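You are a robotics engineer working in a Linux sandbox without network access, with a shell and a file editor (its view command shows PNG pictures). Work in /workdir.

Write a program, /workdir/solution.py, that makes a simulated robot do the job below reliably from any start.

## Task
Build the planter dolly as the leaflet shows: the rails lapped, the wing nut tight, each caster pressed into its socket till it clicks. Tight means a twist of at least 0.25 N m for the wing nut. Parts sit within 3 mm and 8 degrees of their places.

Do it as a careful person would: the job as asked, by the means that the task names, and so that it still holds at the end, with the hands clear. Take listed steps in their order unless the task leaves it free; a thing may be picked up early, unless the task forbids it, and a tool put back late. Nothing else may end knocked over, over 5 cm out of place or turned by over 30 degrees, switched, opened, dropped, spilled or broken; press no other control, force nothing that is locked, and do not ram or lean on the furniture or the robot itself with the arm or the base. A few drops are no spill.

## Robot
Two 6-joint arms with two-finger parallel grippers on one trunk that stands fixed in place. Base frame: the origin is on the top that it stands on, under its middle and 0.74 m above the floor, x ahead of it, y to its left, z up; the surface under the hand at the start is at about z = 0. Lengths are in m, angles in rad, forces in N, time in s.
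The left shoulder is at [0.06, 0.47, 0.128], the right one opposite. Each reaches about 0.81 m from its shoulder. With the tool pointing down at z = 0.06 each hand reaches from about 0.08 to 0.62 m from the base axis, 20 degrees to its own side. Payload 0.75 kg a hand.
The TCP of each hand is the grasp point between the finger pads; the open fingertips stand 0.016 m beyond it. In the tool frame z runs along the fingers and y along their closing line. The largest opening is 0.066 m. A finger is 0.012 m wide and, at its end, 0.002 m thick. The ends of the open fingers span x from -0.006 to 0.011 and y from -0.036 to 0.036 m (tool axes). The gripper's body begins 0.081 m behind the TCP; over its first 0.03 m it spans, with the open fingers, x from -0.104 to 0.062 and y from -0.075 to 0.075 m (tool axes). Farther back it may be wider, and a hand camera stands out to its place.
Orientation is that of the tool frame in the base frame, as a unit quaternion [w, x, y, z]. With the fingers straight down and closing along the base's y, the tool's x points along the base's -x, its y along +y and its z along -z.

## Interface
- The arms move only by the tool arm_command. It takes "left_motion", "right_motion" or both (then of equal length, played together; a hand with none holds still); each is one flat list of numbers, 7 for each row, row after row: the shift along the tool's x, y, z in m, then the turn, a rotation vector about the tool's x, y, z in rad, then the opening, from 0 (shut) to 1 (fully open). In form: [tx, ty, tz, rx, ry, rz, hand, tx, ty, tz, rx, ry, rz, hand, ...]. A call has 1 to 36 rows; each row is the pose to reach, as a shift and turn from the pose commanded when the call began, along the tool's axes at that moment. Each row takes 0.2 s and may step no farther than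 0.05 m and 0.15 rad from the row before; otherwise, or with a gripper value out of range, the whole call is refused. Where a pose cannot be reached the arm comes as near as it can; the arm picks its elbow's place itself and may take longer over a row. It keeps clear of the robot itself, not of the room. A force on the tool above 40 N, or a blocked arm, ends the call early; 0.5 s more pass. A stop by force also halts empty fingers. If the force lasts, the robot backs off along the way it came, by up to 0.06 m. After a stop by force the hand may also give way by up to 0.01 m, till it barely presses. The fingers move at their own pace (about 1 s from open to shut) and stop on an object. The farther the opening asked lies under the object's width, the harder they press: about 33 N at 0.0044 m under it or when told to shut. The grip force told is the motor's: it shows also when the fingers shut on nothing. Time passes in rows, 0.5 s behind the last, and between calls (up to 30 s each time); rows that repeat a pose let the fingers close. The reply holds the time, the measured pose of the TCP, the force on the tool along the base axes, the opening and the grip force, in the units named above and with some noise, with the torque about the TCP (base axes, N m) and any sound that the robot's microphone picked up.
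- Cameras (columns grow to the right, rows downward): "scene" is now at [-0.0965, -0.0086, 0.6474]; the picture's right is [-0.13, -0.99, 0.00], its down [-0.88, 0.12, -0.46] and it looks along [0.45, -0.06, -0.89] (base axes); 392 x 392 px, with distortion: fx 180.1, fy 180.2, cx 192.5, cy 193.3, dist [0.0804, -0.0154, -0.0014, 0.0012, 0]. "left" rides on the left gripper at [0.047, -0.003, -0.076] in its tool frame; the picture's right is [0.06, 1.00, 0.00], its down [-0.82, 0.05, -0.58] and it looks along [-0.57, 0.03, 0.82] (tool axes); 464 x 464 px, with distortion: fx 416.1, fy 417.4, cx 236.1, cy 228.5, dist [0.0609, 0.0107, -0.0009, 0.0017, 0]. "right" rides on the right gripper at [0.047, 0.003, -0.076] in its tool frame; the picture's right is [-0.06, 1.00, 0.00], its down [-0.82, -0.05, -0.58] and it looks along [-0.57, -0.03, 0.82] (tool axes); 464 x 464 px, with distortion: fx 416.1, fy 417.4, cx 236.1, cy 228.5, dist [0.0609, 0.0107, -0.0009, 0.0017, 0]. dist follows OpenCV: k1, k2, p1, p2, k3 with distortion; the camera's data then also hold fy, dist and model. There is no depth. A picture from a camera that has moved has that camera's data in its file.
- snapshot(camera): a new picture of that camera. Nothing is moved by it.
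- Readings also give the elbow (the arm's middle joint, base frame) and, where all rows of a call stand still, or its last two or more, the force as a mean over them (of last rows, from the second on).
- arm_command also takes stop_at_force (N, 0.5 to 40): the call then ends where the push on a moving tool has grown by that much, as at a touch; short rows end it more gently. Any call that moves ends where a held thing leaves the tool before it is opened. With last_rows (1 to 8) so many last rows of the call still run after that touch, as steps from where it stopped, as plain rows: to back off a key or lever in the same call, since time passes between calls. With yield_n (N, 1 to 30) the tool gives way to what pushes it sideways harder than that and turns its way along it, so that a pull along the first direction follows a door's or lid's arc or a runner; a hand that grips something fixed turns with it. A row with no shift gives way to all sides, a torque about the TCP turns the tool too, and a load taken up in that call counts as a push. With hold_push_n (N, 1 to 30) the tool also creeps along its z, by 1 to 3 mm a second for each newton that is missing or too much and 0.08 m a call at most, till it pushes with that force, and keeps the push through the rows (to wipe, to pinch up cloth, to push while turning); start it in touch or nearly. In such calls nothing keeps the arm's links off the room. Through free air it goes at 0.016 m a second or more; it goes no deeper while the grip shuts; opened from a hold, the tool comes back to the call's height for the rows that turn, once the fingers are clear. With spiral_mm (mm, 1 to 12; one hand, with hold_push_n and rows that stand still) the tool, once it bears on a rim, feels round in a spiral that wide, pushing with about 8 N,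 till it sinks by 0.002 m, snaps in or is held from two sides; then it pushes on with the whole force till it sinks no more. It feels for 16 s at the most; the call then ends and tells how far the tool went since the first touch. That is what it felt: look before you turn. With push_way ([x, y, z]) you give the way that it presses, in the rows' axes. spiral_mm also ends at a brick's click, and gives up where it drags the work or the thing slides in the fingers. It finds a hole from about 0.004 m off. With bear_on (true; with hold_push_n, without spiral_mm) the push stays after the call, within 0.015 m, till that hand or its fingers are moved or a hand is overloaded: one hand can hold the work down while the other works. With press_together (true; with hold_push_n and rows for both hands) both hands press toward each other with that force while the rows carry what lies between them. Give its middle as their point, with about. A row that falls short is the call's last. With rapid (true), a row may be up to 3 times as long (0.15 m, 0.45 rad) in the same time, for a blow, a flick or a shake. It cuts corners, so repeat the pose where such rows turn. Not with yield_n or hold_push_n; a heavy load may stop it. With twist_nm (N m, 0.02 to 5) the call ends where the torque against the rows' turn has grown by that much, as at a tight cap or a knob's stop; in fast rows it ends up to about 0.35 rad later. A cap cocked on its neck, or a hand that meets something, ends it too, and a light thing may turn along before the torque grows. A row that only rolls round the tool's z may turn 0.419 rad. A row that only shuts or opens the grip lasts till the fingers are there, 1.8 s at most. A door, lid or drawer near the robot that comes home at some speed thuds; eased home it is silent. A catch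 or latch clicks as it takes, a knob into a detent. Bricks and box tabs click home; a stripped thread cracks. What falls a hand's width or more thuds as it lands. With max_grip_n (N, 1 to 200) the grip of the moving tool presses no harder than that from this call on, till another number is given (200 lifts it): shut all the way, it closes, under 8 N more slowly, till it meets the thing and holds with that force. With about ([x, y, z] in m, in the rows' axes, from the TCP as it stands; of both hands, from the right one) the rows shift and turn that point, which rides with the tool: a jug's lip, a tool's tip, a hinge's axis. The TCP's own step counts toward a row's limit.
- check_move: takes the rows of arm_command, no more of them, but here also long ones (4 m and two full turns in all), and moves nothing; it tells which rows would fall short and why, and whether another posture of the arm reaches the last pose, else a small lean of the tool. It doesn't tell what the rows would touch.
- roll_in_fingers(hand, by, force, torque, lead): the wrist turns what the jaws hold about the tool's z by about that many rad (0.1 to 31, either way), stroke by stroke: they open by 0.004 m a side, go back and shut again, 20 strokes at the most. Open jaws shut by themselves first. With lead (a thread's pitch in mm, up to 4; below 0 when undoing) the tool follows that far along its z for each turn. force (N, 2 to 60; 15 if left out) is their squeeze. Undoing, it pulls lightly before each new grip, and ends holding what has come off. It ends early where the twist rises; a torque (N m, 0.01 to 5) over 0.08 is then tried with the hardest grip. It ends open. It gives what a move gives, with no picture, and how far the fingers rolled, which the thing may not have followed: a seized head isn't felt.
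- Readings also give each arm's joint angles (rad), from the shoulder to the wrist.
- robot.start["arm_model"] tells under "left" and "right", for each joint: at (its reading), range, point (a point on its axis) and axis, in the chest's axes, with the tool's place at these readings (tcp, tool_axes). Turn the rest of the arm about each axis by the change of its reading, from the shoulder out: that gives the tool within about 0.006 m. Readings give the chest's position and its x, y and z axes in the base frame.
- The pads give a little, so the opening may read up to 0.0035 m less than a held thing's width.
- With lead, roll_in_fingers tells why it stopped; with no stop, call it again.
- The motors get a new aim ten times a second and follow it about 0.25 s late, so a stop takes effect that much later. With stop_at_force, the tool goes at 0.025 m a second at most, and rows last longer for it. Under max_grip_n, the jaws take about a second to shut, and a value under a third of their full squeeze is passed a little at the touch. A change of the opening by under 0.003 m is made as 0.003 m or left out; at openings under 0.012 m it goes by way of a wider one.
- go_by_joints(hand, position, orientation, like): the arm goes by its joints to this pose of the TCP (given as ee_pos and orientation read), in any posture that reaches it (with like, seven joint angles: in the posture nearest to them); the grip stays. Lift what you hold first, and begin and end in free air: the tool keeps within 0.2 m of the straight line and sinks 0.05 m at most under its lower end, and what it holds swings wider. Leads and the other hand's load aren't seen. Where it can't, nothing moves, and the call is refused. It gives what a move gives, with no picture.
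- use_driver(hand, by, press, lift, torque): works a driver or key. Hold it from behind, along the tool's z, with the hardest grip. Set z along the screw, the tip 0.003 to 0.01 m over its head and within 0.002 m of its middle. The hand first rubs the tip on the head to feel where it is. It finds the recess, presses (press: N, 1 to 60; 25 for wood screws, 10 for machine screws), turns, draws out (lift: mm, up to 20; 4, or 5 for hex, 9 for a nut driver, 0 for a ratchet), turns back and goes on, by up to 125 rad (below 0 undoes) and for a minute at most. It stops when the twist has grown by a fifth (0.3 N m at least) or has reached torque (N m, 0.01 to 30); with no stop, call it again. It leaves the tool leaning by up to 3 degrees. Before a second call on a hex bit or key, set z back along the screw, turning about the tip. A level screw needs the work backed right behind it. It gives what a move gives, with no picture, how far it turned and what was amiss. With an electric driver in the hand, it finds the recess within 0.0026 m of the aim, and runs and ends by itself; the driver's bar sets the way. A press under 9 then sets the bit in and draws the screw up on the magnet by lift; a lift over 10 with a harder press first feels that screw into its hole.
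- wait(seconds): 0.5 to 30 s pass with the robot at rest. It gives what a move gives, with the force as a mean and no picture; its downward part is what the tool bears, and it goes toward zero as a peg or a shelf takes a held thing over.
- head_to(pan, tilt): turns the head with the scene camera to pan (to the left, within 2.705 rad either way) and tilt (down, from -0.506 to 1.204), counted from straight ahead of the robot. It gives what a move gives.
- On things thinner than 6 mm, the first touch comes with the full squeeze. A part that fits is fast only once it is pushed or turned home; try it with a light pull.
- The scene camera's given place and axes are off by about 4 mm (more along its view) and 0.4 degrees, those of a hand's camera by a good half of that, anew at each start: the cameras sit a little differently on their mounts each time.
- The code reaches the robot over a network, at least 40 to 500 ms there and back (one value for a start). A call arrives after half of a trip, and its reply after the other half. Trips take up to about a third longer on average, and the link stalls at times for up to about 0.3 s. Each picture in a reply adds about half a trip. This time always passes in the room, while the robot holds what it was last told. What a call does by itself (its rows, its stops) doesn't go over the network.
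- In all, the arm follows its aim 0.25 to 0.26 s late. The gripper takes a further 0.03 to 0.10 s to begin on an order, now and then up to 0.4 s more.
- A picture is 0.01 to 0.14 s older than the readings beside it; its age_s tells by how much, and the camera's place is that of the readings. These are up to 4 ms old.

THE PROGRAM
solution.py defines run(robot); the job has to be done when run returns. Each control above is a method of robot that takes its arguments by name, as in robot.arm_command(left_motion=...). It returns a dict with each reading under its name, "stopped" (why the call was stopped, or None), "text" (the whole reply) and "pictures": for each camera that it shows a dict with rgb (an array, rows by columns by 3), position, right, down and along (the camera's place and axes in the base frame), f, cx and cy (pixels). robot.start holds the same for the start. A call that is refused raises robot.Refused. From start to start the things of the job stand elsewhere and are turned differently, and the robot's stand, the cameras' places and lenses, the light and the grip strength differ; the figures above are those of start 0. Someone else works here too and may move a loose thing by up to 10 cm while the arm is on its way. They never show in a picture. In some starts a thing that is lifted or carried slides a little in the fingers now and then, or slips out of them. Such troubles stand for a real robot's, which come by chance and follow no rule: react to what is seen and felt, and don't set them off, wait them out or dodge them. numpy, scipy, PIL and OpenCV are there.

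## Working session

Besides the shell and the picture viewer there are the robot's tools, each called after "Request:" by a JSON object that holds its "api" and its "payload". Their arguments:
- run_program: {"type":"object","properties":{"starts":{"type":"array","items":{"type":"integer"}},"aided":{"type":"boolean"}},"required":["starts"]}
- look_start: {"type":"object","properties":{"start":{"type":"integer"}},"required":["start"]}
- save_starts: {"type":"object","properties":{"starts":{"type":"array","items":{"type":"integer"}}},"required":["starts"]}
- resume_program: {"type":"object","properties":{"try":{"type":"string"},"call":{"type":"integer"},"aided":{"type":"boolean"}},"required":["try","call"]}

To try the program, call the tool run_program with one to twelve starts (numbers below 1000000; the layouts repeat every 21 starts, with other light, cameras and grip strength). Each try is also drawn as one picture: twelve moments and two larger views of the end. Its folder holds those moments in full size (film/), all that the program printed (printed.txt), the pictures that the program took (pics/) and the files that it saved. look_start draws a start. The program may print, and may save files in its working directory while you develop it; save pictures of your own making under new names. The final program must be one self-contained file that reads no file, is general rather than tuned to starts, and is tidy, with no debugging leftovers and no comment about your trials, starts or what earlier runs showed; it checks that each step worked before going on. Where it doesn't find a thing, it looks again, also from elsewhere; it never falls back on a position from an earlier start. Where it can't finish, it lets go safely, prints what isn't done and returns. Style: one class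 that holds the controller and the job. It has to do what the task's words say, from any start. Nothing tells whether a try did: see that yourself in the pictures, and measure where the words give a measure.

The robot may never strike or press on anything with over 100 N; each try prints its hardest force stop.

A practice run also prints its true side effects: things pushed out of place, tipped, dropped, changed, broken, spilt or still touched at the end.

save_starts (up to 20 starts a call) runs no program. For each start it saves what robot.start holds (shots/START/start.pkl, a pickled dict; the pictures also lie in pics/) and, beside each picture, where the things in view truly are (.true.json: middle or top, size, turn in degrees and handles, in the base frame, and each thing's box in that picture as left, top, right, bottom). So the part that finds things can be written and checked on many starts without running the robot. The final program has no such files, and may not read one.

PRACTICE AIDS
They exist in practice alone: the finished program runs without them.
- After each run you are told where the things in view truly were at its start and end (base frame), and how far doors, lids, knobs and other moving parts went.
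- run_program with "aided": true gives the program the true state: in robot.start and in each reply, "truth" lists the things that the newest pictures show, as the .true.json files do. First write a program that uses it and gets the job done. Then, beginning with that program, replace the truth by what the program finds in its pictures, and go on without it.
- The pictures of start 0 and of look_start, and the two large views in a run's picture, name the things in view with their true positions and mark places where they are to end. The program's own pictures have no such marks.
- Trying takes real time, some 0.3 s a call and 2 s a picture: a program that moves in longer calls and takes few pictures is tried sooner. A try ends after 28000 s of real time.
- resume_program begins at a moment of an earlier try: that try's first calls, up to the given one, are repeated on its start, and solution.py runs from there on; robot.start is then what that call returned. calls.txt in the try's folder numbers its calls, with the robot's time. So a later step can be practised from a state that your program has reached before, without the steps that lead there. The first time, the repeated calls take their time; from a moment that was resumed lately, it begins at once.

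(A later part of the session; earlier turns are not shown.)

```bash
cd /workdir; cat src/34*.py src/40*.py src/42*.py
```

```text
# ---------------------------------------------------------------- finding things

WORK_AREA = np.array([[-0.04, -0.76], [0.76, 0.76]])
CLOSE_SPREAD, SEATED_SPREAD = (0.004, 0.004, 0.0005, 0.001, 0.001, 0.04), (0.004, 0.004, 0.004, 0.02, 0.02, 0.2)
FLAT_SPREAD, FREE_SPREAD = (0.01, 0.01, 0.0006, 0.003, 0.003, 0.2), (0.008, 0.008, 0.008, 0.25, 0.25, 0.2)


def classify(view, tints):
    """Adds to the view which pixels may show the table, grey parts, wood or an orange socket.

    Colours count from the blue table top's. tints collects how that looks to this camera, for views with little of it.
    """
    red, green, blue = cv2.split(np.log(cv2.GaussianBlur(view.rgb.astype(np.float32), (0, 0), 0.8) + 8))
    warmth, redness = red - blue, red - green
    table = view.free & (np.abs(warmth - np.percentile(warmth[view.free], 20)) < 0.1)
    tints.append((np.median(warmth[table]), np.median(redness[table])))
    usual = np.median(tints[:30], axis=0)
    tint = tints[-1] if abs(tints[-1][0] - usual[0]) < 0.1 else np.float32(usual)
    warmth, redness = warmth - tint[0], redness - tint[1]
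    brightest = view.rgb.max(2)
    glare = brightest > 245
    orange = (warmth > np.where(glare, 0.75, 0.85)) & (redness > np.where(glare, 0.33, 0.47))
    wood = (warmth > np.where(glare, 0.18, 0.4)) & ((warmth < 1.1) | (redness < np.where(glare, 0.45, 0.62)))
    view.colours = {TABLE: warmth < 0.13, GREY: (warmth >= 0.13) & (warmth < 0.42), WOOD: wood, ORANGE: orange}
    view.warmth, view.hue = warmth, redness - 0.45 * warmth


def outline_in(view, item):
    return silhouette(view, item.kind.shape.solids, inverse(view.pose) @ item.pose)


def unexplained(view, things):
    """The weight of each pixel as a sign of something new: none where a known thing accounts for it."""
    weight = view.free.astype(np.float32)
    for item in things:
        covers = cv2.dilate(outline_in(view, item), disc(2)) > 0
        if item.kind.colour is None or item.kind is LEAFLET:
            weight[covers] = 0
        else:
            weight[covers & view.colours[item.kind.colour]] = -0.3
    return np.where(view.free, weight, 0)


def overhead(views, weights, colour, height, area, cell):
    """Seen from above at this height: +1 where the views agree on the colour, -1 where none shows it."""
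    size = np.ceil((area[1] - area[0]) / cell).astype(int)
    total = np.zeros((*size, 2), np.float32)
    for view, weight in zip(views, weights):
        layers = np.dstack([np.where(view.colours[colour], weight, -np.abs(weight)), np.abs(weight)])
        total += cv2.warpPerspective(layers, table_to_picture(view, area[0], cell, height), size[::-1],
                                     flags=cv2.INTER_LINEAR | cv2.WARP_INVERSE_MAP)
    return total[..., 0] / np.maximum(total[..., 1], 0.8)


def table_area(views):
    """The part of the work area that the table top covers."""
    bare = overhead(views, [np.float32(view.free) for view in views], TABLE, 0, WORK_AREA, 4 * MM) > 0.5
    columns = np.flatnonzero(bare.mean(0) > 0.15)[[0, -1]]
    return np.c_[WORK_AREA[:, 0], WORK_AREA[0, 1] + columns * 4 * MM]


def footprint(model, pose, cell, half):
    """A shape seen from above, in a square of cells round the origin."""
    mask = np.zeros((2 * half + 1, 2 * half + 1), np.uint8)
    for part in model.solids:
        corners = (apply(pose, part.corners)[:, 1::-1] / cell + half) * 16
        cv2.fillConvexPoly(mask, cv2.convexHull(np.rint(corners).astype(np.int32)), 1, shift=4)
    return mask


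def proposals(of_kind, views, weights, area, floor):
    """The poses, resting at the height floor, at which a kind's footprint best matches its colour."""
    model = of_kind.shape
    cell = max(1.5 * MM, model.radius / 38)
    half = math.ceil(model.radius / cell) + 4
    found = []
    for way in of_kind.rests:
        middle = apply(way.pose, model.middle)
        level = 0 if of_kind is LEAFLET else middle[2] * (1 if of_kind.colour == GREY else 1.5)
        signs = overhead(views, weights, of_kind.colour, floor + level, area, cell)
        if signs.max() < 0.3:
            continue
        yaws = np.linspace(0, way.period, max(1, round(way.period * model.radius / cell / 3)), endpoint=False)
        poses = [frame(rz(yaw)) @ shifted(way.pose, -middle * [1, 1, 0]) for yaw in yaws]
        best, choice = np.full(signs.shape, -1, np.float32), np.zeros(signs.shape, int)
        for k, pose in enumerate(poses):
            inner = footprint(model, pose, cell, half)
            border = cv2.dilate(inner, disc(4)) - cv2.dilate(inner, disc(1))
            stamp = inner / inner.sum() - 0.35 * border / border.sum()
            match = cv2.filter2D(signs, -1, stamp, borderType=cv2.BORDER_CONSTANT)
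            choice[match > best] = k
            best = np.maximum(best, match)
        for row, column in zip(*np.nonzero((best >= cv2.dilate(best, disc(3))) & (best > 0.3))):
            place = np.r_[area[0] + cell * np.array([row, column]), floor]
            found.append((best[row, column], shifted(poses[choice[row, column]], place)))
    return sorted(found, key=lambda pair: -pair[0])[:12]


def facing(views, item):
    """The views that show a good part of this thing, best first."""
    points = apply(item.pose, item.kind.shape.skin[::7])
    shares = [in_picture(view, apply(inverse(view.pose), points)).mean() for view in views]
    merit = [share / np.linalg.norm(view.pose[:3, 3] - middle_of(item)) for share, view in zip(shares, views)]
    return [views[k] for k in np.argsort(merit)[::-1] if shares[k] > 0.35 * max(shares) and shares[k] > 0.05]


def neighbours(item, things, reach=0.06):
    return [other for other in things if other is not item and np.linalg.norm(middle_of(other) - middle_of(item))
            < other.kind.shape.radius + item.kind.shape.radius + reach]


def colour_match(item, views, weights):
    """The share of a thing's outline that has its colour in these views, and how well its hue suits it."""
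    right = wrong = hue = 0
    for view, weight in zip(views, weights):
        inside = cv2.erode(outline_in(view, item), disc(1)) > 0
        hits = inside & view.colours[item.kind.colour] & (weight > 0)
        right, hue = right + hits.sum(), hue + view.hue[hits].sum()
        wrong += np.abs(weight[inside & ~hits]).sum()
    return right / (right + wrong + 20), item.kind.hue * hue / (right + 1)


def examined(item, views, things, weights):
    """Fits a proposed thing to the views and returns how well it is borne out by edges and colour."""
    chosen = facing(views, item)[:4]
    others = neighbours(item, things)
    flat = max((fit(item.kind.shape, item.pose, chosen, frame(place=middle_of(item)), FLAT_SPREAD, others, reach)
                for reach in ((10, 22) if item.kind.colour == WOOD else (10,))), key=lambda found: found.score)
    item.pose, score = flat.pose, flat.score
    if len(chosen) > 1 and item.kind is not LEAFLET:
        free = fit(item.kind.shape, item.pose, chosen, frame(place=middle_of(item)), FREE_SPREAD, others)
        if free.score > score + 0.08 and apply(free.pose, item.kind.shape.corners)[:, 2].min() > -2 * MM:
            item.pose, score = free.pose, free.score - 0.04
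    share, hue = colour_match(item, chosen, [w for view in chosen for v, w in zip(views, weights) if v is view])
    return score * min(1.0, share / 0.7) ** 2 + hue


def candidates(of_kind, count, views, things, weights, area):
    """Likely things of a kind, on the table or on top of the wooden things."""
    floors = [(area, 0.0)]
    for item in things if of_kind.name in GRASPS else ():
        corners = apply(item.pose, item.kind.shape.corners)
        span = np.array([corners.min(0)[:2] - of_kind.shape.radius, corners.max(0)[:2] + of_kind.shape.radius])
        if item.kind.colour == WOOD:
            floors.append((span, item.pose[2, 3] + (36 if item.kind is CASTER_BLOCK else 26) * MM))
    places = [pair for span, floor in floors for pair in proposals(of_kind, views, weights, span, floor)]
    return [thing(of_kind, pose) for _, pose in sorted(places, key=lambda pair: -pair[0])[:count]]


def discover(kinds, views, things, area, last_seen=()):
    """Looks in the views, also where they last were, for the things of these kinds that are not among the known."""
    weights = [unexplained(view, things) for view in views]
    missing = {k.name: k.count - sum(item.kind is k for item in things) for k in kinds}
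    tried = [item for k in kinds if missing[k.name]
             for item in candidates(k, 3 * missing[k.name] + 3, views, things, weights, area)]
    tried += [thing(item.kind, item.pose) for item in last_seen if missing.get(item.kind.name)]
    merits = [examined(item, views, things, weights) for item in tried]
    found = []
    for merit, item in sorted(zip(merits, tried), key=lambda pair: -pair[0]):
        if merit > 0.25 and missing[item.kind.name]:
            if (height_map(found)[cell_of(apply(item.pose, item.kind.shape.skin))] > 0).mean() < 0.3:
                found.append(item)
                missing[item.kind.name] -= 1
    return found


# ---------------------------------------------------------------- the gripper's room

GRIPPER_BODY = gripper_body()
BODY_POINTS = skin(GRIPPER_BODY, 20 * MM)
SHUT_FINGER_POINTS = skin([finger_solid(1, 0)], 6 * MM)
BALL = solid(40 * unit(np.array([d for d in itertools.product((-1, 0, 1), repeat=3) if any(d)], float)) * 1.4)


def gripper_points(width):
    finger = SHUT_FINGER_POINTS + [0, width / 2, 0]
    return np.r_[finger, finger * [1, -1, 1], BODY_POINTS]


def row_count(hand, start, end, stride):
    """How many rows a move between two sets of joint angles takes."""
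    poses = [forward(hand, q) for q in np.linspace(start, end, 7)]
    distance, angle = np.max([apart(a, b) for a, b in itertools.pairwise(poses)], axis=0) * 6
    return max(1, math.ceil(max(distance / stride, angle / 0.135)))


# ---------------------------------------------------------------- grasps

FINGERTIP = 16 * MM
ACROSS_X, ACROSS_Y, ACROSS_Z = rz(-90 * DEG), np.eye(3), rx(90 * DEG)


def pinches(point, across, width, angles, reaches, pad=4, cost=0.0):
    """Tool poses in a part's frame that pinch it at a point (mm), closing along the y axis of the turn across.

    angles: how far the tool leans, about that axis, from pointing down that turn's z; reaches: how far the
    fingertips go past the point; pad: where the point lies along the tool's x.
    """
    grasps = []
    for angle, flip, reach in itertools.product(angles, (0, math.pi), reaches):
        turn = across @ ry(angle * DEG) @ TOOL_DOWN @ rz(flip)
        spot = np.array([pad * MM, 0, FINGERTIP - reach * MM])
        grasps.append(Record(pose=frame(turn, np.array(point) * MM - turn @ spot), spot=spot, width=width * MM,
                             cost=cost + 0.1 * (max(reaches) - reach)))
    return grasps


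def rail_grasps(places):
    """Across the rail; a grasp costs more the farther off the middle it is, or if the camera faces away from it."""
    grasps = []
    for x, side in itertools.product(places, (1, -1)):
        for grasp in pinches((side * x, 0, 13), ACROSS_Y, 45, range(-30, 31, 10), (9,), cost=x / 50):
            grasp.cost += 3.0 * (side * grasp.pose[0, 0] < 0)
            grasps.append(grasp)
    return grasps


def both_ways(*angles):
    return [sign * angle for angle in angles for sign in (1, -1)]


TIPPED = [0, *both_ways(20, 35, 40, 45, 50, 55, 60, 75, 90, 105, 120, 135, 160)]
STEEP = both_ways(70, 90, 110)
GRASPS = {
    BOLT_RAIL.name: rail_grasps((34, 50, 70)),
    CROSS_RAIL.name: rail_grasps((42, 55, 75)),
    SOCKET.name: pinches((0, 0, 26), ACROSS_X, 24, range(-180, 180, 10), (4.5,))
    + pinches((0, 0, 9), ACROSS_X, 15, both_ways(90, 120, 135, 150), (4.5,), cost=2),
    NUT.name: pinches((0, 0, 16.3), ACROSS_X, 41, TIPPED, (5, 3.5))
    + pinches((0, 0, 16.3), ACROSS_X, 41, both_ways(120), (2,), cost=3)
    + pinches((0, 0, 6.3), ACROSS_Z, 12.6, (0, 180), (3,), pad=4.75, cost=2),
    CASTER.name: pinches(AXLE, ACROSS_X, 46, TIPPED, (5.5,))
    + pinches(AXLE, ry(30 * DEG) @ ACROSS_X, 46, STEEP, (5.5,), cost=1)
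    + pinches(AXLE, ry(60 * DEG) @ ACROSS_X, 46, STEEP, (5.5,), cost=1.5)
    + [grasp for tread in (-55, -20, 15, 50, 85) for grasp in
       pinches(ry(tread * DEG) @ UP * 18 + AXLE, ACROSS_Y, 19, (tread - 15, tread, tread + 15), (4.5,), cost=1)]
    + [grasp for roll in (0, -22, 22) for place in (-9, -17)
       for grasp in pinches((0, 0, place), rz(roll * DEG) @ ACROSS_X, 7.8, STEEP, (4.5,), pad=4.75, cost=3 - place / 9)],
}
NUT_TURNING = pinches((0, 0, 10.5), rz(-19 * DEG), 17.6, (0,), (4,), pad=0.5)


def pokes(point, width):
    """Tool poses that set the fingertips, this far apart, down on a point of a part."""
    return [grasp for k in range(6) for grasp in pinches(point, rz(k * 30 * DEG), width, (0,), (0,))]


PRESSES = {CROSS_RAIL.name: [g for x in (-18, 18) for g in pinches((x, 0, 26), ACROSS_X, 0, (0,), (0,))],
           SOCKET.name: pokes((0, 0, 31), 14), CASTER.name: pokes((12, 0, 58), 0)}


def entry(tip, travel, safe):
    """How a part goes in (mm): its leading point's z, that point's way from mouth to seat, and how far it
    must be in before the hand may let go."""
    return Record(tip=np.array([0, 0, tip * MM]), travel=travel * MM, safe=safe * MM)


ENTRIES = {CROSS_RAIL.name: entry(13, 27, 19), NUT.name: entry(0, 14, 3), SOCKET.name: entry(0, 19, 6),
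           CASTER.name: entry(-25.2, 25.2, 8)}


def spun(pose, count=24):
    """A pose turned in even steps about its own z."""
    return [pose @ frame(rz(k * 2 * math.pi / count)) for k in range(count)]


def same_looking(item):
    """The poses in which a part would look as it does now."""
    return spun(item.pose) if item.kind is SOCKET else [item.pose]


def strain(q):
    """How awkward a posture is: it grows near the joints' limits."""
    return 2 * np.exp(-np.minimum(q - JOINT_LOW, JOINT_HIGH - q) / 0.15).sum()


GRIP_SPREAD = (0.004, 0.001, 0.004, 0.05, 0.08, 0.05)
SLIPS = [(0, 0, 0, roll, 0, yaw) for roll, yaw in ((0, 0), *itertools.product(both_ways(0.07), repeat=2))]
SLIPS += [(x, 0, z, 0, swing, 0) for swing in (0, *both_ways(0.15, 0.3, 0.5))
          for z in (0, 0.005, -0.005, 0.01) for x in (0, 0.005, -0.005)]
TOUCH_FORCE, SEAT_TOLERANCE, CREEP = 7, 3.5 * MM, np.array([0.85, 1, 0.85, 1, 1, 1])
RETRIES = [(0, 0, 0)] * 3 + [(1, 0, 1), (-1, 0, -1), (0, 1, 0), (0, -1, 0), (0, 0, 0)]
JAW_GAP, BACK_OFF, HOVER, GRIP_TOLERANCE = 7 * MM, 55 * MM, 45 * MM, 5 * MM
SITE_MARGIN, LAYOVER_COST, SETBACKS = 12 * MM, 3.0, 6
LAPPED = frame(rz(90 * DEG))
RAILS, STEPS = (BOLT_RAIL, CROSS_RAIL), (CROSS_RAIL, NUT, SOCKET, CASTER)
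NUT_PITCH, NUT_SWING, NUT_TWIST, STROKE_END = 1.25 * MM, 56 * MM, 0.4, 2.6
```

```bash
cd /workdir; cat src/50*.py src/60*.py
```

```text
class DollyBuilder:
    """The robot's controller, its picture of the table, and the job."""

    def __init__(self, robot):
        self.robot = robot
        self.arms = {hand: Record(play=np.zeros(6), opening=1.0, correction=np.zeros(18), base=np.eye(4),
                                  tints=[], held=None, grasp=None, grip=None) for hand in HANDS}
        self.clicked = False
        self.read(robot.start)
        for hand, arm in self.arms.items():
            arm.given_mount = arm.mount = inverse(forward(hand, arm.q)) @ undistorted(robot.start['pictures'][hand]).pose
        self.robot_parts = [thing(MAST, np.eye(4))]
        self.robot_parts += [thing(ARM_BASE, frame(place=SHOULDER[hand] * [1, 1, 0])) for hand in HANDS]
        self.things = [thing(UNSEEN, np.eye(4))]
        self.area = self.site = None
        self.mishaps = Counter()

    # ------------------------------------------------------------ moving

    def read(self, reply):
        self.reply = reply
        self.clicked |= any(sound in str(reply.get('heard')) for sound in ('snap', 'click'))
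        for hand, arm in self.arms.items():
            q = np.delete(reply[f'{hand}_joint angles'], 2) * READING_SIGN[hand]
            arm.q = nearby_joints(hand, q, frame(forward(hand, q)[:3, :3], reply[f'{hand}_ee_pos']))
            arm.width = reply[f'{hand}_width']
        return reply

    def tool(self, hand, q=None):
        """The tool's true pose, now or at these joint readings."""
        arm = self.arms[hand]
        return arm.base @ forward(hand, (arm.q if q is None else q) + arm.correction[:6])

    def joints(self, hand, pose, spare=0.0):
        """The joint readings at which the tool truly has this pose; None if that is out of range."""
        arm = self.arms[hand]
        q = backward(hand, inverse(arm.base) @ pose)
        if q is None:
            return None
        q -= arm.correction[:6]
        return q if (q > JOINT_LOW + spare).all() and (q < JOINT_HIGH - spare).all() else None

    def send(self, hand, poses, **options):
        """Plays rows that are given as poses in the frame of the commanded tool."""
        arm = self.arms[hand]
        rows = [float(value) for pose in poses for value in (*to_twist(pose), arm.opening)]
        self.read(self.robot.arm_command(**{f'{hand}_motion': rows}, **options))
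        if arm.held and abs(arm.width - arm.grasp.width) > GRIP_TOLERANCE:
            lost, arm.held = arm.held, None
            lost.pose = lost.pose if lost.built else self.tool(hand) @ arm.grip
            raise RuntimeError(f'the {lost.kind.name} slipped out of the fingers')

    def follow(self, hand, path, stride=0.035, slack=1.0, **options):
        """Moves through joint waypoints, leading each joint by its sag and its friction. False if it was stopped."""
        arm = self.arms[hand]
        q, command = arm.q, arm.q + sag(hand, arm.q) + arm.play
        origin, steps, play = command, [], arm.play
        for goal in path:
            ahead = np.where(np.abs(goal - q) > 0.001, JOINT_PLAY * np.sign(goal - q), play if steps else 0)
            ahead = play + (ahead - play) * slack
            start, end = q + sag(hand, q) + ahead, goal + sag(hand, goal) + ahead
            if np.abs(start - command).max() > 0.004:
                steps.append((start, q))
            count = row_count(hand, start, end, stride)
            steps += [(start + (end - start) * k / count, q + (goal - q) * k / count) for k in range(1, count + 1)]
            q, command, play = goal, end, ahead
        for first in range(0, len(steps), 36):
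            chunk, into = steps[first:first + 36], inverse(forward(hand, origin))
            before = steps[max(first + len(chunk) - 3, 0)][1] if len(steps) > 3 else arm.q
            self.send(hand, [into @ forward(hand, row) for row, _ in chunk], **options)
            origin = chunk[-1][0]
            if self.reply['stopped']:
                arm.play = np.zeros(6)
                return False
        moved = np.abs(arm.q - before) > 0.0015
        arm.play = np.where(moved & ((arm.q - before) * (q - before) > 0), JOINT_PLAY * np.sign(q - before),
                            np.clip(origin - arm.q - sag(hand, arm.q), -JOINT_PLAY, JOINT_PLAY))
        return True

    def line(self, hand, start, end, step=0.012):
        """Joint waypoints along a straight line between two tool poses; None if it leaves the arm's range."""
        twist = to_twist(inverse(start) @ end)
        count = math.ceil(max(np.linalg.norm(twist[:3]) / step, np.linalg.norm(twist[3:]) / 0.1, 1))
        path = [self.joints(hand, start @ from_twist(twist * k / count), -0.04) for k in range(1, count + 1)]
        return None if any(q is None for q in path) else path

    def glide(self, hand, pose, **options):
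        path = self.line(hand, self.tool(hand), pose)
        if path is None:
            raise RuntimeError(f'the {hand} arm cannot move straight there')
        return self.follow(hand, path, **options)

    def nudge(self, hand, point, target, **options):
        """Brings a point of the tool frame a short way to the target with the wrist held still; returns its miss."""
        q = self.arms[hand].q.copy()
        _, points, axes = arm_chain(hand, q)
        for _ in range(2):
            place = apply(self.tool(hand, q), point)
            q[:3] += np.linalg.solve(np.cross(axes[:3], place - points[:3]).T, target - place)
        self.follow(hand, [q], **options)
        return apply(self.tool(hand), point) - target

    def settle(self, hand, point, target, tolerance, tries=4):
        """Takes out the miss between a point of the tool frame and the target; returns what is left of it."""
        miss = apply(self.tool(hand), point) - target
        for _ in range(tries):
            if np.linalg.norm(miss * [1, 1, 0.6]) < tolerance:
                break
            miss = self.nudge(hand, point, target, slack=0.85)
            self.note('settle', miss * 1000)
        return np.linalg.norm(miss)

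    def bear(self, hand, force, turn=0.0):
        """Presses straight down with the blocked tool, and then turns it about its axis."""
        arm = self.arms[hand]
        rest = arm.q + sag(hand, arm.q)
        start, end = rest + arm.play, rest + bearing(hand, arm.q, force)
        end[5] = start[5]
        steps = [*np.linspace(start, end, math.ceil(np.abs(end - start).max() / 0.01) + 1)[1:]]
        steps += [*np.linspace(end, end + np.eye(6)[5] * turn, math.ceil(turn / 0.3) + 2)[1:]]
        self.send(hand, [inverse(forward(hand, start)) @ forward(hand, row) for row in steps])
        arm.play = np.zeros(6) if self.reply['stopped'] else steps[-1] - arm.q - sag(hand, arm.q)

    def relax(self, hand):
        """Takes the commands back to where the joints are, so that the tool presses on nothing."""
        self.follow(hand, [self.arms[hand].q])

    def ease(self, hand, height):
        """Raises the command of a blocked tool so that it bears on nothing any more."""
        self.send(hand, [frame(place=self.tool(hand)[2, :3] * height)])

    def set_jaws(self, hand, width):
        self.arms[hand].opening = opening_for(width)
        self.send(hand, [np.eye(4)])

    def terrain(self, without=()):
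        return height_map([item for item in self.things + self.robot_parts
                           if not any(item is other for other in [*without, *(a.held for a in self.arms.values())])])

    def moving_points(self, hand):
        """Points on the gripper and on what it holds, in the tool frame."""
        arm = self.arms[hand]
        points = gripper_points(arm.width)
        return np.r_[points, apply(arm.grip, arm.held.kind.shape.skin)] if arm.held else points

    def raised(self, hand, q, level, points):
        """Waypoints that lift the tool till its lowest point is at this level, drawing it in where the reach ends."""
        pose = self.tool(hand, q)
        rise = level - apply(pose, points)[:, 2].min()
        if rise < 3 * MM:
            return [q]
        inward = unit((SHOULDER[hand] - pose[:3, 3]) * [1, 1, 0])
        for pull in (0, 0.1, 0.25, 0.5, -0.25):
            path = self.line(hand, pose, shifted(pose, rise * (UP + pull * inward)), 0.03)
            if path:
                return [q, *path]
        return None

    def route(self, hand, start, goal, heights):
        """The lowest way between these joint angles that stays well over the heights; empty if there is none."""
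        points = self.moving_points(hand)
        for level in (0.05, 0.08, 0.12, 0.16, 0.22):
            up, down = (self.raised(hand, q, level, points) for q in (start, goal))
            if up and down:
                count = 2 * row_count(hand, up[-1], down[-1], 0.03)
                across = np.linspace(up[-1], down[-1], count + 1)
                if all(headroom(heights, apply(self.tool(hand, q), points)) > 14 * MM for q in across):
                    return up[1:] + down[::-1]
        return []

    def routes(self, hand, goal):
        """Ways to these joint angles: straight or by a detour, with ever less room beside them."""
        ends, heights = (self.arms[hand].q, goal), self.terrain()
        detours = [[]] + [[self.joints(hand, shifted(self.tool(hand, q), (ahead, 0, 0.06))) for q in chosen]
                          for ahead in (0.07, -0.07, 0.15) for chosen in (ends[:1], ends[1:], ends)]
        detours += [[np.r_[pan * SIDE[hand], -0.2, 1.7, q[3:]] for q in ends] for pan in (-0.8, 0)]
        for margin in (14, 8, 2):
            wide = widened(heights, margin * MM)
            for stops in ([ends[0], *detour, goal] for detour in detours if all(q is not None for q in detour)):
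                legs = [self.route(hand, *leg, wide) for leg in itertools.pairwise(stops)]
                if all(legs):
                    yield sum(legs, [])

    def travel(self, hand, goal):
        """Brings the arm to these joint angles through free air, with the other arm out of the way."""
        for other in HANDS:
            if other != hand and self.tool(other)[1, 3] * SIDE[other] < 0.5:
                self.park(other)
        self.go(hand, goal)

    def go(self, hand, goal):
        path = next(self.routes(hand, goal), None)
        if path is None:
            raise RuntimeError(f'there is no free way for the {hand} arm')
        if not self.follow(hand, path):
            raise RuntimeError(f'the {hand} arm was stopped on its way')

    def park(self, hand):
        self.go(hand, self.joints(hand, frame(rz(0.6 * SIDE[hand]) @ TOOL_DOWN, (0.28, 0.62 * SIDE[hand], 0.24))))

    # ------------------------------------------------------------ looking

    def look(self, hand):
        """A picture from this hand's camera, with the fingers and both arms masked out."""
        arm = self.arms[hand]
        view = undistorted(self.robot.snapshot(camera=hand)['pictures'][hand])
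        view.hand, view.mount = hand, arm.mount
        view.q = nearby_joints(hand, arm.q, view.pose @ inverse(arm.given_mount))
        view.pose = camera_pose(view, arm.correction)
        view.tool = self.tool(hand, view.q)
        into = inverse(view.pose)
        fingers = silhouette(view, [finger_solid(side, arm.width) for side in (-1, 1)], into @ view.tool)
        covered = cv2.dilate(fingers, disc(4 if arm.correction.any() else 12))
        for other, state in self.arms.items():
            shoulder, _, elbow, wrist = arm_chain(other, state.q)[1][:4]
            links = [*np.linspace(shoulder, elbow, 8), *np.linspace(elbow, wrist, 8)[:3 if other == hand else 8]]
            for point in links:
                if apply(into, point)[2] > 0.08:
                    covered |= silhouette(view, [BALL], into @ frame(place=point))
            if other != hand and apply(into, self.tool(other)[:3, 3])[2] > 0.05:
                parts = GRIPPER_BODY + [finger_solid(side, state.width) for side in (-1, 1)]
                covered |= silhouette(view, parts, into @ self.tool(other))
        view.free &= covered == 0
        classify(view, arm.tints)
        return view

    def viewpoints(self, hand, target, distances, leans):
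        """Joint angles from which the hand's camera looks at the target, at these slants and from all round."""
        arm = self.arms[hand]
        sight = arm.mount[:3, :3] @ unit(np.array([0, -0.08, 1]))
        found = []
        for distance, lean, yaw in itertools.product(distances, leans, np.arange(24) * 15 * DEG):
            turn = rz(yaw) @ ry(math.atan2(-sight[0], sight[2]) - lean) @ TOOL_DOWN
            q = self.joints(hand, frame(turn, target - turn @ (sight * distance + arm.mount[:3, 3])), 0.08)
            if q is not None:
                found.append(q)
        return found

    def free_poses(self, hand, candidates, margin=20 * MM):
        """Those of these joint angles at which the gripper has plenty of room."""
        wide, points = widened(self.terrain(), margin), self.moving_points(hand)
        return (q for q in candidates if headroom(wide, apply(self.tool(hand, q), points)) > margin)

    def scan(self, slant=0):
        """Pictures of the whole table, with the wrists turned a different way for each."""
        views = []
        for hand in HANDS:
            self.arms[hand].opening = 1.0
            spots = [(0.5, 0.52), (0.4, 0.66), (0.3, 0.54), (0.19, 0.62), (0.14, 0.3), (0.3, 0.32), (0.48, 0.33),
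                     (0.48, 0.09), (0.3, 0.1), (0.15, 0.1), (0.32, -0.06)]
            for k, (x, y) in enumerate(spots):
                wish = np.array([0.4, -0.4, 0])[(k + slant) % 3], np.array([0, 1.5, 2.6, -1.5])[(k + slant) % 4]
                options = self.viewpoints(hand, np.array([x, y * SIDE[hand], 0]), (0.4, 0.35), (0, 12 * DEG, 24 * DEG))
                options.sort(key=lambda q: 2 * abs(q[3] - wish[0]) + abs(q[5] - wish[1] * SIDE[hand]))
                q = next(self.free_poses(hand, options), None)
                if q is not None:
                    self.travel(hand, q)
                    views.append(self.look(hand))
        return views

    def calibrate(self, views):
        """Finds each arm's joint offsets and camera mount, and puts the views where they truly were."""
        for hand, arm in self.arms.items():
            own = [view for view in views if view.hand == hand]
            arm.mount = true_mount(own) if own else arm.mount
            for view in own:
                view.mount = arm.mount
        corrections = {hand: arm.correction for hand, arm in self.arms.items()}
        for reach, likeness, scales in ((0.09, 0.6, (30, 20, 12, 8, 5, 3, 2)), (0.006, 0.6, (2, 1.5, 1.5))):
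            for view in views:
                view.specks = find_specks(view)
            matches = matching_specks(views, reach, likeness)
            if not matches:
                return False
            corrections, misses = adjusted(views, matches, corrections, np.array(scales) * MM)
            for view in views:
                view.pose = camera_pose(view, corrections[view.hand])
        for hand, arm in self.arms.items():
            arm.correction, arm.base = corrections[hand], base_error(hand, corrections[hand])
        return (misses < 2 * MM).sum() > 300

    def survey(self):
        """Finds every thing on the table; the first time, it also calibrates the arms."""
        views, loose = [], [item for item in self.things if not item.done]
        for slant in range(3):
            views += self.scan(slant)
            if self.site is None:
                if not self.calibrate(views):
                    continue
                self.area = table_area(views)
            found = self.find_dolly(views)
            if not found and any(item.done for item in self.things):
                continue
            for kinds in SEARCHES:
                found += discover(kinds, views, found + self.robot_parts, self.area, loose)
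            lacking = [k for kinds in SEARCHES for k in kinds if sum(item.kind is k for item in found) < k.count]
            if not lacking or (slant > 0 and all(k in (NUT, SOCKET, CASTER) for k in lacking)):
                for rail in (item for item in found if item.kind is BOLT_RAIL):
                    rail.built |= any(old.kind is BOLT_RAIL and old.built and apart(old.pose, rail.pose)[0] < 0.015
                                      for old in self.things)
                self.things = found
                return
        raise RuntimeError('the rails, the blocks and the leaflet could not all be found')

    def find_dolly(self, views):
        """The lapped rails and the parts that are on them, wherever these views show them."""
        parts = [item for item in self.things if item.built]
        frames = discover([FRAME], views, self.robot_parts, self.area) if len(parts) > 1 else []
        if not frames:
            return []
        before = self.first(BOLT_RAIL).pose
        now = min(spun(frames[0].pose, 4), key=lambda pose: apart(pose, before)[1])
        self.slide(parts, before, now)
        return self.inspected(parts, views)

    def inspected(self, parts, views):
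        """Refines the rails' poses by these views, and returns those of the dolly's parts that are in place."""
        in_place = []
        for item in parts:
            others = [other for other in parts if other is not item]
            if not item.done and item.kind is not BOLT_RAIL:
                seen = thing(item.kind, item.pose)
                merit = examined(seen, views, others, [unexplained(view, others).clip(0) for view in views])
                if merit < 0.25 or np.linalg.norm(middle_of(seen) - middle_of(item)) > 8 * MM:
                    continue
            if item.kind in RAILS:
                found = fit(item.kind.shape, item.pose, facing(views, item)[:4], frame(place=middle_of(item)),
                            CLOSE_SPREAD, others)
                riders = [other for other in others if other.kind in (SOCKET, CASTER)
                          and abs((inverse(item.pose) @ other.pose)[1, 3]) < 0.02]
                self.slide([item, *riders], item.pose, found.pose)
            in_place.append(item)
        return in_place

    def views_of(self, target, distance, lean):
        """Two pictures of a place, from different sides."""
        hand = min(HANDS, key=lambda hand: np.linalg.norm(target - SHOULDER[hand]))
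        options, views = self.viewpoints(hand, target, (distance,), (lean,)), []
        for _ in range(2):
            options.sort(key=lambda q: strain(q) + 0.3 * np.abs(q - self.arms[hand].q).max())
            q = next(self.free_poses(hand, options), None)
            if q is not None:
                self.travel(hand, q)
                views.append(self.look(hand))
                options = [other for other in options if apart(forward(hand, other), forward(hand, q))[1] > 70 * DEG]
        return views

    def visible_share(self, hand, q, points, besides):
        """How many of these points the hand's camera would see at these joint angles."""
        arm, tool = self.arms[hand], self.tool(hand, q)
        camera = tool @ arm.mount
        places = apply(inverse(camera), points)
        seen = (np.abs(places[:, :2]) < 0.48 * places[:, 2:]).all(1)
        blockers = [([finger_solid(side, arm.width - 3 * MM) for side in (-1, 1)], tool)]
        blockers += [(item.kind.shape.solids, tool @ arm.grip if item is arm.held else item.pose)
                     for item in self.things if item is not besides]
        for solids, pose in blockers:
            seen &= ~hidden(solids, apply(inverse(pose), camera[:3, 3]), apply(inverse(pose), points))
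        return seen.mean()

    def located(self, item, view, spread, centre=None, turns=(0,)):
        """A thing's pose as a close view shows it; None if it is not about where it is believed to be."""
        others = [other for other in neighbours(item, self.things, 0.15)
                  if not (item.kind is FRAME and other.kind in RAILS)]
        axes = frame(place=middle_of(item) if centre is None else centre)
        shifts = 1.5 * spread[0] * np.array([(0, 0, 0), (1, 0, 0), (-1, 0, 0), (0, 1, 0), (0, -1, 0)])
        found = max((fit(item.kind.shape, shifted(item.pose, shift) @ frame(rz(turn)), [view], shifted(axes, shift),
                         spread, others, 15) for shift in shifts for turn in turns),
                    key=lambda found: found.score + found.weakest)
        share = colour_match(thing(item.kind, found.pose), [view], [unexplained(view, others).clip(0)])[0]
        self.note('sighted', item, view, found, share)
        return found.pose if found.score > 0.26 and found.weakest > 0.15 and share > 0.45 else None

    def confirm(self, item, view, centre=None):
        """Checks that a thing is still in its place, and returns its pose as seen; the dolly moves as one."""
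        spread = CLOSE_SPREAD[:5] + (1e-4,) if item.kind is SOCKET and item.built else CLOSE_SPREAD
        pose = self.located(item, view, spread, centre)
        if pose is None:
            raise RuntimeError(f'the {item.kind.name} is not where it was')
        pivot = frame(place=middle_of(item) if centre is None else centre)
        moving = [other for other in self.things if other.built] if item.built else [item]
        self.slide(moving, pivot, pose @ inverse(item.pose) @ pivot)
        return pose

    @staticmethod
    def slide(things, before, now):
        """Moves things over the table as a frame on them has moved."""
        turn = rz(heading(now @ inverse(before)))
        motion = frame(turn, now[:3, 3] * [1, 1, 0]) @ frame(place=-before[:3, 3] * [1, 1, 0])
        for item in things:
            item.pose = motion @ item.pose

    def check_grip(self, hand, view):
        """Measures how the held part sits in the fingers, allowing for a slide or a swing between them."""
        arm = self.arms[hand]
        axes = view.tool @ frame(place=arm.grasp.spot)
        local, found = inverse(axes) @ view.tool @ arm.grip, None
        for k, slip in enumerate(map(from_twist, SLIPS)):
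            trial = fit(arm.held.kind.shape, axes @ slip @ local, [view], axes @ slip, GRIP_SPREAD, (), 15)
            if found is None or trial.score > found.score + 0.02:
                found = trial
            if found.score > 0.42 and k >= 13:
                break
        self.note('held', arm.held, view, found, to_twist(inverse(axes) @ found.pose @ inverse(view.tool @ arm.grip) @ axes))
        if found.score > 0.25:
            arm.grip = inverse(view.tool) @ found.pose
        arm.held.pose = view.tool @ arm.grip

    def note(self, *a):
        pass
```

```bash
cd /workdir; cat src/70*.py src/80*.py
```

```text
    # ------------------------------------------------------------ planning

    def rooms(self, without=(), added=()):
        """Height maps widened by ever smaller margins, each with what it costs to need no more than that."""
        heights = np.maximum(self.terrain(without), height_map(added))
        return [(widened(heights, margin * MM), cost) for margin, cost in ((12, 0), (7, 0.6), (3.5, 2.5))]

    def stance(self, hand, pose, grasp, rooms, backing):
        """Cost and joint angles for taking up this tool pose with open jaws, coming from backing; None if it cannot."""
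        if pose[2, 2] > -0.55:
            return None
        q, before = (self.joints(hand, shifted(pose, share * backing), 0.02) for share in (0, 1))
        if q is None or before is None or np.abs(q - before).max() > 1:
            return None
        points = apply(pose, gripper_points(min(grasp.width + 2 * JAW_GAP, 66 * MM)))
        for heights, cost in rooms:
            if all(headroom(heights, points + share * backing) > 1.4 * MM for share in (0, 0.3, 0.6, 1)):
                return cost + max(strain(q), strain(before)) + 4 * (1 + pose[2, 2]), q
        return None

    def stances(self, poses, grasps, rooms, picking, hands=HANDS):
        """The ways to hold a part in one of these poses, cheapest first."""
        found = []
        for grasp, pose in itertools.product(grasps, poses):
            tool = pose @ grasp.pose
            for hand in hands if tool[2, 2] < -0.55 and abs(tool[2, 1]) < 0.45 else ():
                way = self.stance(hand, tool, grasp, rooms, -tool[:3, 2] * BACK_OFF if picking else UP * HOVER)
                if way:
                    found.append(Record(hand=hand, grasp=grasp, pose=pose, q=way[1],
                                        cost=way[0] + grasp.cost / 2 + self.mishaps[hand, id(grasp)]))
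        return sorted(found, key=lambda way: way.cost)

    @staticmethod
    def paired(picks, places):
        """The cheapest pick and place that use the same hand and grasp; None if there are none."""
        pairs = [(pick, place) for pick in picks for place in places
                 if pick.hand == place.hand and pick.grasp is place.grasp]
        return min(pairs, key=lambda p: p[0].cost + p[1].cost + 0.15 * np.abs(p[0].q - p[1].q).max(), default=None)

    def free_spots(self, item, towards):
        """Places on the table where a part may be put down for a while, best first."""
        taken = self.terrain([item]) > 0
        if self.site is not None:
            taken |= height_map(self.rails()) > 0
        room = cv2.distanceTransform(np.uint8(~taken), cv2.DIST_L2, 5) * MAP_CELL
        spots = np.mgrid[0.1:0.52:0.03, self.area[0, 1] + 0.1:self.area[1, 1] - 0.1:0.03].reshape(2, -1).T
        spare = room[cell_of(spots)] - min(item.kind.shape.radius, 0.05)
        reach = np.min([np.linalg.norm(spots - SHOULDER[hand][:2], axis=1) for hand in HANDS], axis=0)
        cost = (np.linalg.norm(spots - middle_of(item)[:2], axis=1) + np.linalg.norm(spots - towards[:2], axis=1)
                + 12 * np.maximum(0.06 - spare, 0) + 3 * np.maximum(np.abs(reach - 0.4) - 0.1, 0))
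        return [spots[k] for k in np.argsort(cost) if spare[k] > 0.02], widened(np.uint8(taken), 0.018)

    def layovers(self, item, towards):
        """Groups of resting poses for a part, one group for each free spot."""
        spots, taken = self.free_spots(item, towards)
        for spot in spots:
            poses = []
            for way in item.kind.rests[:3 if item.kind is CASTER else 2]:
                middle = apply(way.pose, item.kind.shape.middle) * [1, 1, 0]
                poses += [turn @ shifted(way.pose, -middle) for turn in spun(frame(place=(*spot, 0)), 12)]
            yield [pose for pose in poses if not taken[cell_of(apply(pose, item.kind.shape.skin))].any()]

    def plan(self, item, goals, grasps=None, aside=False):
        """A pick and a place that bring a part to one of the goals, else to where it can better be taken from.

        Returns the pick, the place, and whether that place is a goal.
        """
        rooms, usual = self.rooms([item]), GRASPS[item.kind.name]
        picks = self.stances(same_looking(item), usual if grasps is None else usual + grasps, rooms, True)
        places = self.stances(goals, grasps or usual, rooms, False)
        if item.kind in (SOCKET, CASTER):
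            places = [way for way in places if (way.pose @ way.grasp.pose @ self.arms[way.hand].mount)[2, 2] < -0.6]
        direct = None if aside else self.paired(picks, places)
        if not picks or not (places or aside):
            raise RuntimeError(f'there is no room to {"place" if picks else "take"} the {item.kind.name}')
        best = (direct[0].cost + direct[1].cost, *direct, True) if direct else (math.inf,)
        first, second = ({(way.hand, id(way.grasp)): way for way in ways[::-1]} for ways in (picks, places))
        fallback, finds = None, 0
        least = picks[0].cost + min((way.cost for way in places), default=0) + LAYOVER_COST
        for poses in itertools.islice(self.layovers(item, goals[0][:3, 3]), 60):
            if best[0] < least + 3 or finds > 5 or (fallback and not places):
                break
            for pose in poses:
                ways = (way for pick in first.values()
                        for way in self.stances([pose], [pick.grasp], rooms, False, [pick.hand]))
                there = self.paired(first.values(), list(ways))
                if there is None:
                    continue
                fallback = fallback or there
                again = spun(pose, 12 if abs(pose[2, 2]) > 0.9 else 4) if item.kind is SOCKET else [pose]
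                onward = self.paired([way for place in second.values() for way in
                                      self.stances(again, [place.grasp], rooms, True, [place.hand])], second.values())
                if onward:
                    cost = sum(way.cost for way in there + onward) + LAYOVER_COST
                    best = min(best, (cost, *there, False), key=lambda option: option[0])
            finds += best[0] < math.inf
        if best[0] < math.inf:
            return best[1:]
        if fallback is None:
            raise RuntimeError(f'the {item.kind.name} cannot be brought any nearer')
        return *fallback, False

    def sites(self):
        """Poses for the bolt rail at which the whole dolly has room and is in reach, best first."""
        rail = self.first(BOLT_RAIL)
        grid = np.mgrid[0.14:0.44:0.01, -0.36:0.37:0.01, 0:math.pi:5 * DEG].reshape(3, -1).T
        grid = np.r_[[[*rail.pose[:2, 3], heading(rail.pose)]], grid]
        along = np.linspace(-0.135, 0.135, 13)[:, None]
        way = np.c_[np.cos(grid[:, 2]), np.sin(grid[:, 2])][:, None]
        bolt, cross = (grid[:, None, :2] + along * axis for axis in (way, way[..., ::-1] * [-1, 1]))

        def gap(things, points):
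            room = cv2.distanceTransform(np.uint8(height_map(things) == 0), cv2.DIST_L2, 5) * MAP_CELL
            return room[cell_of(points)].min(1) - 26 * MM

        both = np.concatenate([bolt, cross], axis=1)
        fixed = gap([item for item in self.things if item.kind.name not in GRASPS] + self.robot_parts, both)
        reach = np.min([np.linalg.norm(both[:, [0, 6, 12, 13, 25]] - SHOULDER[hand][:2], axis=2) for hand in HANDS], 0)
        cost = 40 * np.maximum(0.035 - fixed, 0) + 25 * np.maximum(reach - 0.52, 0).sum(1) + 0.8
        cost += 2.0 * (gap([self.first(CROSS_RAIL)], bolt) < SITE_MARGIN)
        for item in self.things:
            if item.kind.name in GRASPS:
                spans = [np.maximum(np.linalg.norm(grid[:, :2] - SHOULDER[hand][:2], axis=1),
                                    np.linalg.norm((middle_of(item) - SHOULDER[hand])[:2]) - 0.05) for hand in HANDS]
                cost += np.interp(np.minimum(*spans), [0.56, 0.64], [0, 0.7])
            if item.kind in (SOCKET, NUT, CASTER):
                cost += np.interp(gap([item], both), [SITE_MARGIN, SITE_MARGIN + MM, 0.08], [0.7, 0.25, 0])
        cost[0] -= 0.8
        usable = (fixed > 0.012) & (reach.max(1) < 0.575) & (reach[:, 1] < 0.56) & (reach.min(1) > 0.2)
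        usable &= (both[..., 1] > self.area[0, 1] + 0.04).all(1) & (both[..., 1] < self.area[1, 1] - 0.04).all(1)
        return [frame(rz(grid[k, 2]), (*grid[k, :2], 0)) for k in np.argsort(cost) if usable[k]][:400]

    def first(self, of_kind):
        return next((item for item in self.things if item.kind is of_kind), None)

    # ------------------------------------------------------------ picking and placing

    def reachable(self, hand, pose):
        q = self.joints(hand, pose, -0.03)
        if q is None:
            raise RuntimeError(f'the {hand} arm does not reach that far')
        return q

    def pick(self, item, way):
        """Takes a part the planned way, having seen that it is still there."""
        hand, grasp, arm = way.hand, way.grasp, self.arms[way.hand]
        label = inverse(item.pose) @ way.pose

        def aim(back):
            return item.pose @ label @ grasp.pose @ frame(place=(0, 0, -back))

        self.mishaps[hand, id(grasp)] += 1
        arm.opening = opening_for(grasp.width + 2 * JAW_GAP)
        self.travel(hand, self.reachable(hand, aim(BACK_OFF)))
        self.confirm(item, self.look(hand))
        self.glide(hand, aim(16 * MM))
        self.settle(hand, grasp.spot, apply(aim(16 * MM), grasp.spot), 2 * MM, 2)
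        self.glide(hand, aim(3 * MM))
        item.pose = item.pose @ label
        self.shut_on(hand, item, grasp, 0.9 * MM)
        self.mishaps[hand, id(grasp)] -= 1

    def shut_on(self, hand, item, grasp, tolerance):
        """Centres the open jaws on a part and shuts them."""
        arm = self.arms[hand]
        if self.settle(hand, grasp.spot, apply(item.pose @ grasp.pose, grasp.spot), tolerance) > 5 * MM:
            raise RuntimeError(f'the fingers do not get round the {item.kind.name}')
        self.set_jaws(hand, 0)
        self.note('shut', hand, to_twist(inverse(item.pose @ grasp.pose) @ self.tool(hand)), arm.width * 1000)
        if abs(arm.width - grasp.width) > GRIP_TOLERANCE:
            raise RuntimeError(f'the fingers missed the {item.kind.name}')
        arm.held, arm.grasp, arm.grip = item, grasp, inverse(self.tool(hand)) @ item.pose
        arm.grip[1, 3] -= apply(arm.grip @ grasp.pose, grasp.spot)[1]

    def hover(self, hand, goal, lift):
        """The tool pose that holds the part this high over its goal."""
        return shifted(goal @ inverse(self.arms[hand].grip), UP * lift)

    def let_go(self, hand, height=HOVER):
        """Opens the jaws and draws the hand straight up."""
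        arm = self.arms[hand]
        arm.held = None
        self.set_jaws(hand, arm.width + 2 * JAW_GAP)
        self.lift(hand, height)

    def lift(self, hand, height):
        points = self.moving_points(hand)
        path = self.raised(hand, self.arms[hand].q, apply(self.tool(hand), points)[:, 2].min() + height, points)
        if path and len(path) > 1:
            self.follow(hand, path[1:])

    def put_down(self, hand, goal):
        """Sets the held part down on a level top."""
        arm, item = self.arms[hand], self.arms[hand].held
        self.travel(hand, self.reachable(hand, self.hover(hand, goal, HOVER)))
        self.check_grip(hand, self.look(hand))
        self.glide(hand, self.hover(hand, goal, 10 * MM))
        self.glide(hand, self.hover(hand, goal, 3 * MM))
        self.settle(hand, arm.grip[:3, 3], goal[:3, 3], 1.0 * MM, 2)
        self.note('down', hand, to_twist(inverse(goal) @ self.tool(hand) @ arm.grip))
        item.pose = shifted(goal, (self.tool(hand) @ arm.grip - goal)[:3, 3] * [1, 1, 0])
        self.let_go(hand)

    def fetch(self, items, goals, grasps=None):
        """Gets one of these parts into a hand so that it can go to one of the goals; returns that hand and goal."""
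        for _ in range(4):
            item, (pick, place, direct) = self.first_plan(items, goals, grasps)
            self.pick(item, pick)
            if direct:
                return place.hand, place.pose
            self.put_down(place.hand, place.pose)
            items = [item]
        raise RuntimeError(f'no good hold on the {item.kind.name} was found')

    def first_plan(self, items, goals, grasps):
        for item in items[:-1]:
            with suppress(RuntimeError):
                return item, self.plan(item, goals, grasps)
        return items[-1], self.plan(items[-1], goals, grasps)

    # ------------------------------------------------------------ fitting parts together

    def line_up(self, hand, base, seat, way_in):
        """Looks at the held part and at its seat on the base, from a pose that shows both; returns the seat's pose."""
        goal = base.pose @ seat
        over = self.hover(hand, goal, way_in.travel + HOVER)
        mouth = frame(place=apply(goal, way_in.tip) + UP * way_in.travel)
        ring = np.array([apply(turn, (11 * MM, 0, 2 * MM)) for turn in spun(mouth, 12)])
        ahead, left = unit(np.cross(over[:3, 1], UP)), over[:3, 1]
        options = [self.joints(hand, shifted(over, x * ahead + y * left + z * UP)) for x in np.arange(-3, 4) * 0.02
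                   for y in (0, -0.04, 0.04, -0.06, 0.06) for z in (0, 0.03)]
        options = self.free_poses(hand, [q for q in options if q is not None], 8 * MM)
        self.travel(hand, min(options, default=self.reachable(hand, over), key=lambda q: 3 * apart(
            self.tool(hand, q), over)[0] - self.visible_share(hand, q, ring, base)))
        view = self.look(hand)
        self.check_grip(hand, view)
        seen = self.confirm(base, view, mouth[:3, 3])
        return shifted(base.pose @ seat, UP * (apply(seen @ inverse(base.pose), mouth[:3, 3]) - mouth[:3, 3]))

    def descend(self, hand, point, start, distance):
        """Lowers a point of the tool from over start, till that far below it or till a light touch stops it.

        Round about start it hardly sinks while it is off the line. Returns how far below start it has got.
        """
        offset, lead = apply(self.tool(hand), point) - start, 0
        while -offset[2] < distance - 0.5 * MM and lead < 14 * MM:
            depth = -offset[2]
            astray = abs(depth) < 3 * MM and distance > 0 and np.linalg.norm(offset[:2]) > 0.8 * MM
            step = 0.7 * MM if astray else min(3 * MM, distance + MM - depth)
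            if depth < 4 * MM:
                offset = self.nudge(hand, point, start - UP * (depth + step), stride=2 * MM, slack=CREEP)
                offset[2] -= depth + step
            else:
                self.glide(hand, shifted(self.tool(hand), -UP * step), stride=2 * MM)
                offset = apply(self.tool(hand), point) - start
            short = depth + step + offset[2]
            lead = max(lead + short, 0) if short > 0.3 * step else 0
            self.note('feed', offset * 1000, np.array(self.reply[f'{hand}_contact_force']), lead * 1000)
            if short > 0.5 * step and lead > 2.5 * MM and self.reply[f'{hand}_contact_force'][2] > TOUCH_FORCE:
                break
        self.ease(hand, min(lead, 7 * MM) + MM)
        return -offset[2]

    def feed(self, hand, goal, way_in):
        """Lowers the held part into its seat as far as it slides with a light touch; returns how far it is in."""
        tip = apply(self.arms[hand].grip, way_in.tip)
        mouth = apply(goal, way_in.tip) + UP * way_in.travel
        for gap in (25 * MM, 10 * MM):
            self.glide(hand, self.hover(hand, goal, way_in.travel + gap))
        self.nudge(hand, tip, mouth + UP * 7 * MM)
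        self.settle(hand, tip, mouth + UP * 4 * MM, 0.7 * MM, 4)
        return self.descend(hand, tip, mouth, way_in.travel)

    def insert(self, hand, base, goal):
        """Enters the held part into its seat, looking anew and trying round about if it lands on the rim."""
        item, seat = self.arms[hand].held, inverse(base.pose) @ goal
        way_in = ENTRIES[item.kind.name]
        for x, y, turn in RETRIES:
            goal = self.line_up(hand, base, seat, way_in) @ frame(rz(turn * DEG))
            depth = self.feed(hand, shifted(goal, rz(heading(self.tool(hand))) @ [x * MM, y * MM, 0]), way_in)
            self.note('insert', item.kind.name, x, y, depth * 1000, (goal - base.pose @ seat)[2, 3] * 1000)
            if depth > way_in.safe:
                item.built, item.pose = True, base.pose @ seat
                return depth
        raise RuntimeError(f'the {item.kind.name} does not go in')

    def press(self, item):
        """Presses a part with the fingertips, harder and harder; True once it is down, or has clicked if it is a caster."""
        ways = self.stances([shifted(item.pose, UP * 16 * MM)], PRESSES[item.kind.name], self.rooms([item]), True)
        if not ways:
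            raise RuntimeError(f'there is no room to press the {item.kind.name}')
        hand, grasp, arm = ways[0].hand, ways[0].grasp, self.arms[ways[0].hand]
        self.mishaps[hand, id(grasp)] += 1
        aim = item.pose @ grasp.pose
        arm.opening = opening_for(40 * MM)
        self.travel(hand, self.reachable(hand, shifted(aim, UP * HOVER)))
        top = apply(aim, grasp.spot)
        seen = self.located(item, self.look(hand), SEATED_SPREAD, top, (0, 0.4, -0.4) if item.kind is CASTER else (0,))
        if seen is None:
            raise RuntimeError(f'the {item.kind.name} is not in its seat')
        aside = (apply(seen @ grasp.pose, grasp.spot) - top) * [1, 1, 0]
        top, arm.opening = top + aside, opening_for(grasp.width)
        self.glide(hand, shifted(aim, aside + UP * 22 * MM))
        self.settle(hand, grasp.spot, top + UP * 17 * MM, 1.2 * MM, 3)
        self.descend(hand, grasp.spot, top, 0)
        for force in range(10, 32, 3) if item.kind is CASTER else range(7, 20, 3):
            self.bear(hand, force)
            height = (apply(self.tool(hand), grasp.spot) - top)[2]
            home = self.clicked if item.kind is CASTER else abs(height) < SEAT_TOLERANCE
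            self.note('press', force, (apply(self.tool(hand), grasp.spot) - top) * 1000, np.array(self.reply[f'{hand}_contact_force']), self.clicked, bool(self.reply['stopped']))
            if home or self.reply['stopped'] or height < -2 * SEAT_TOLERANCE:
                break
        self.lift(hand, HOVER)
        self.mishaps[hand, id(grasp)] -= home
        return home
```

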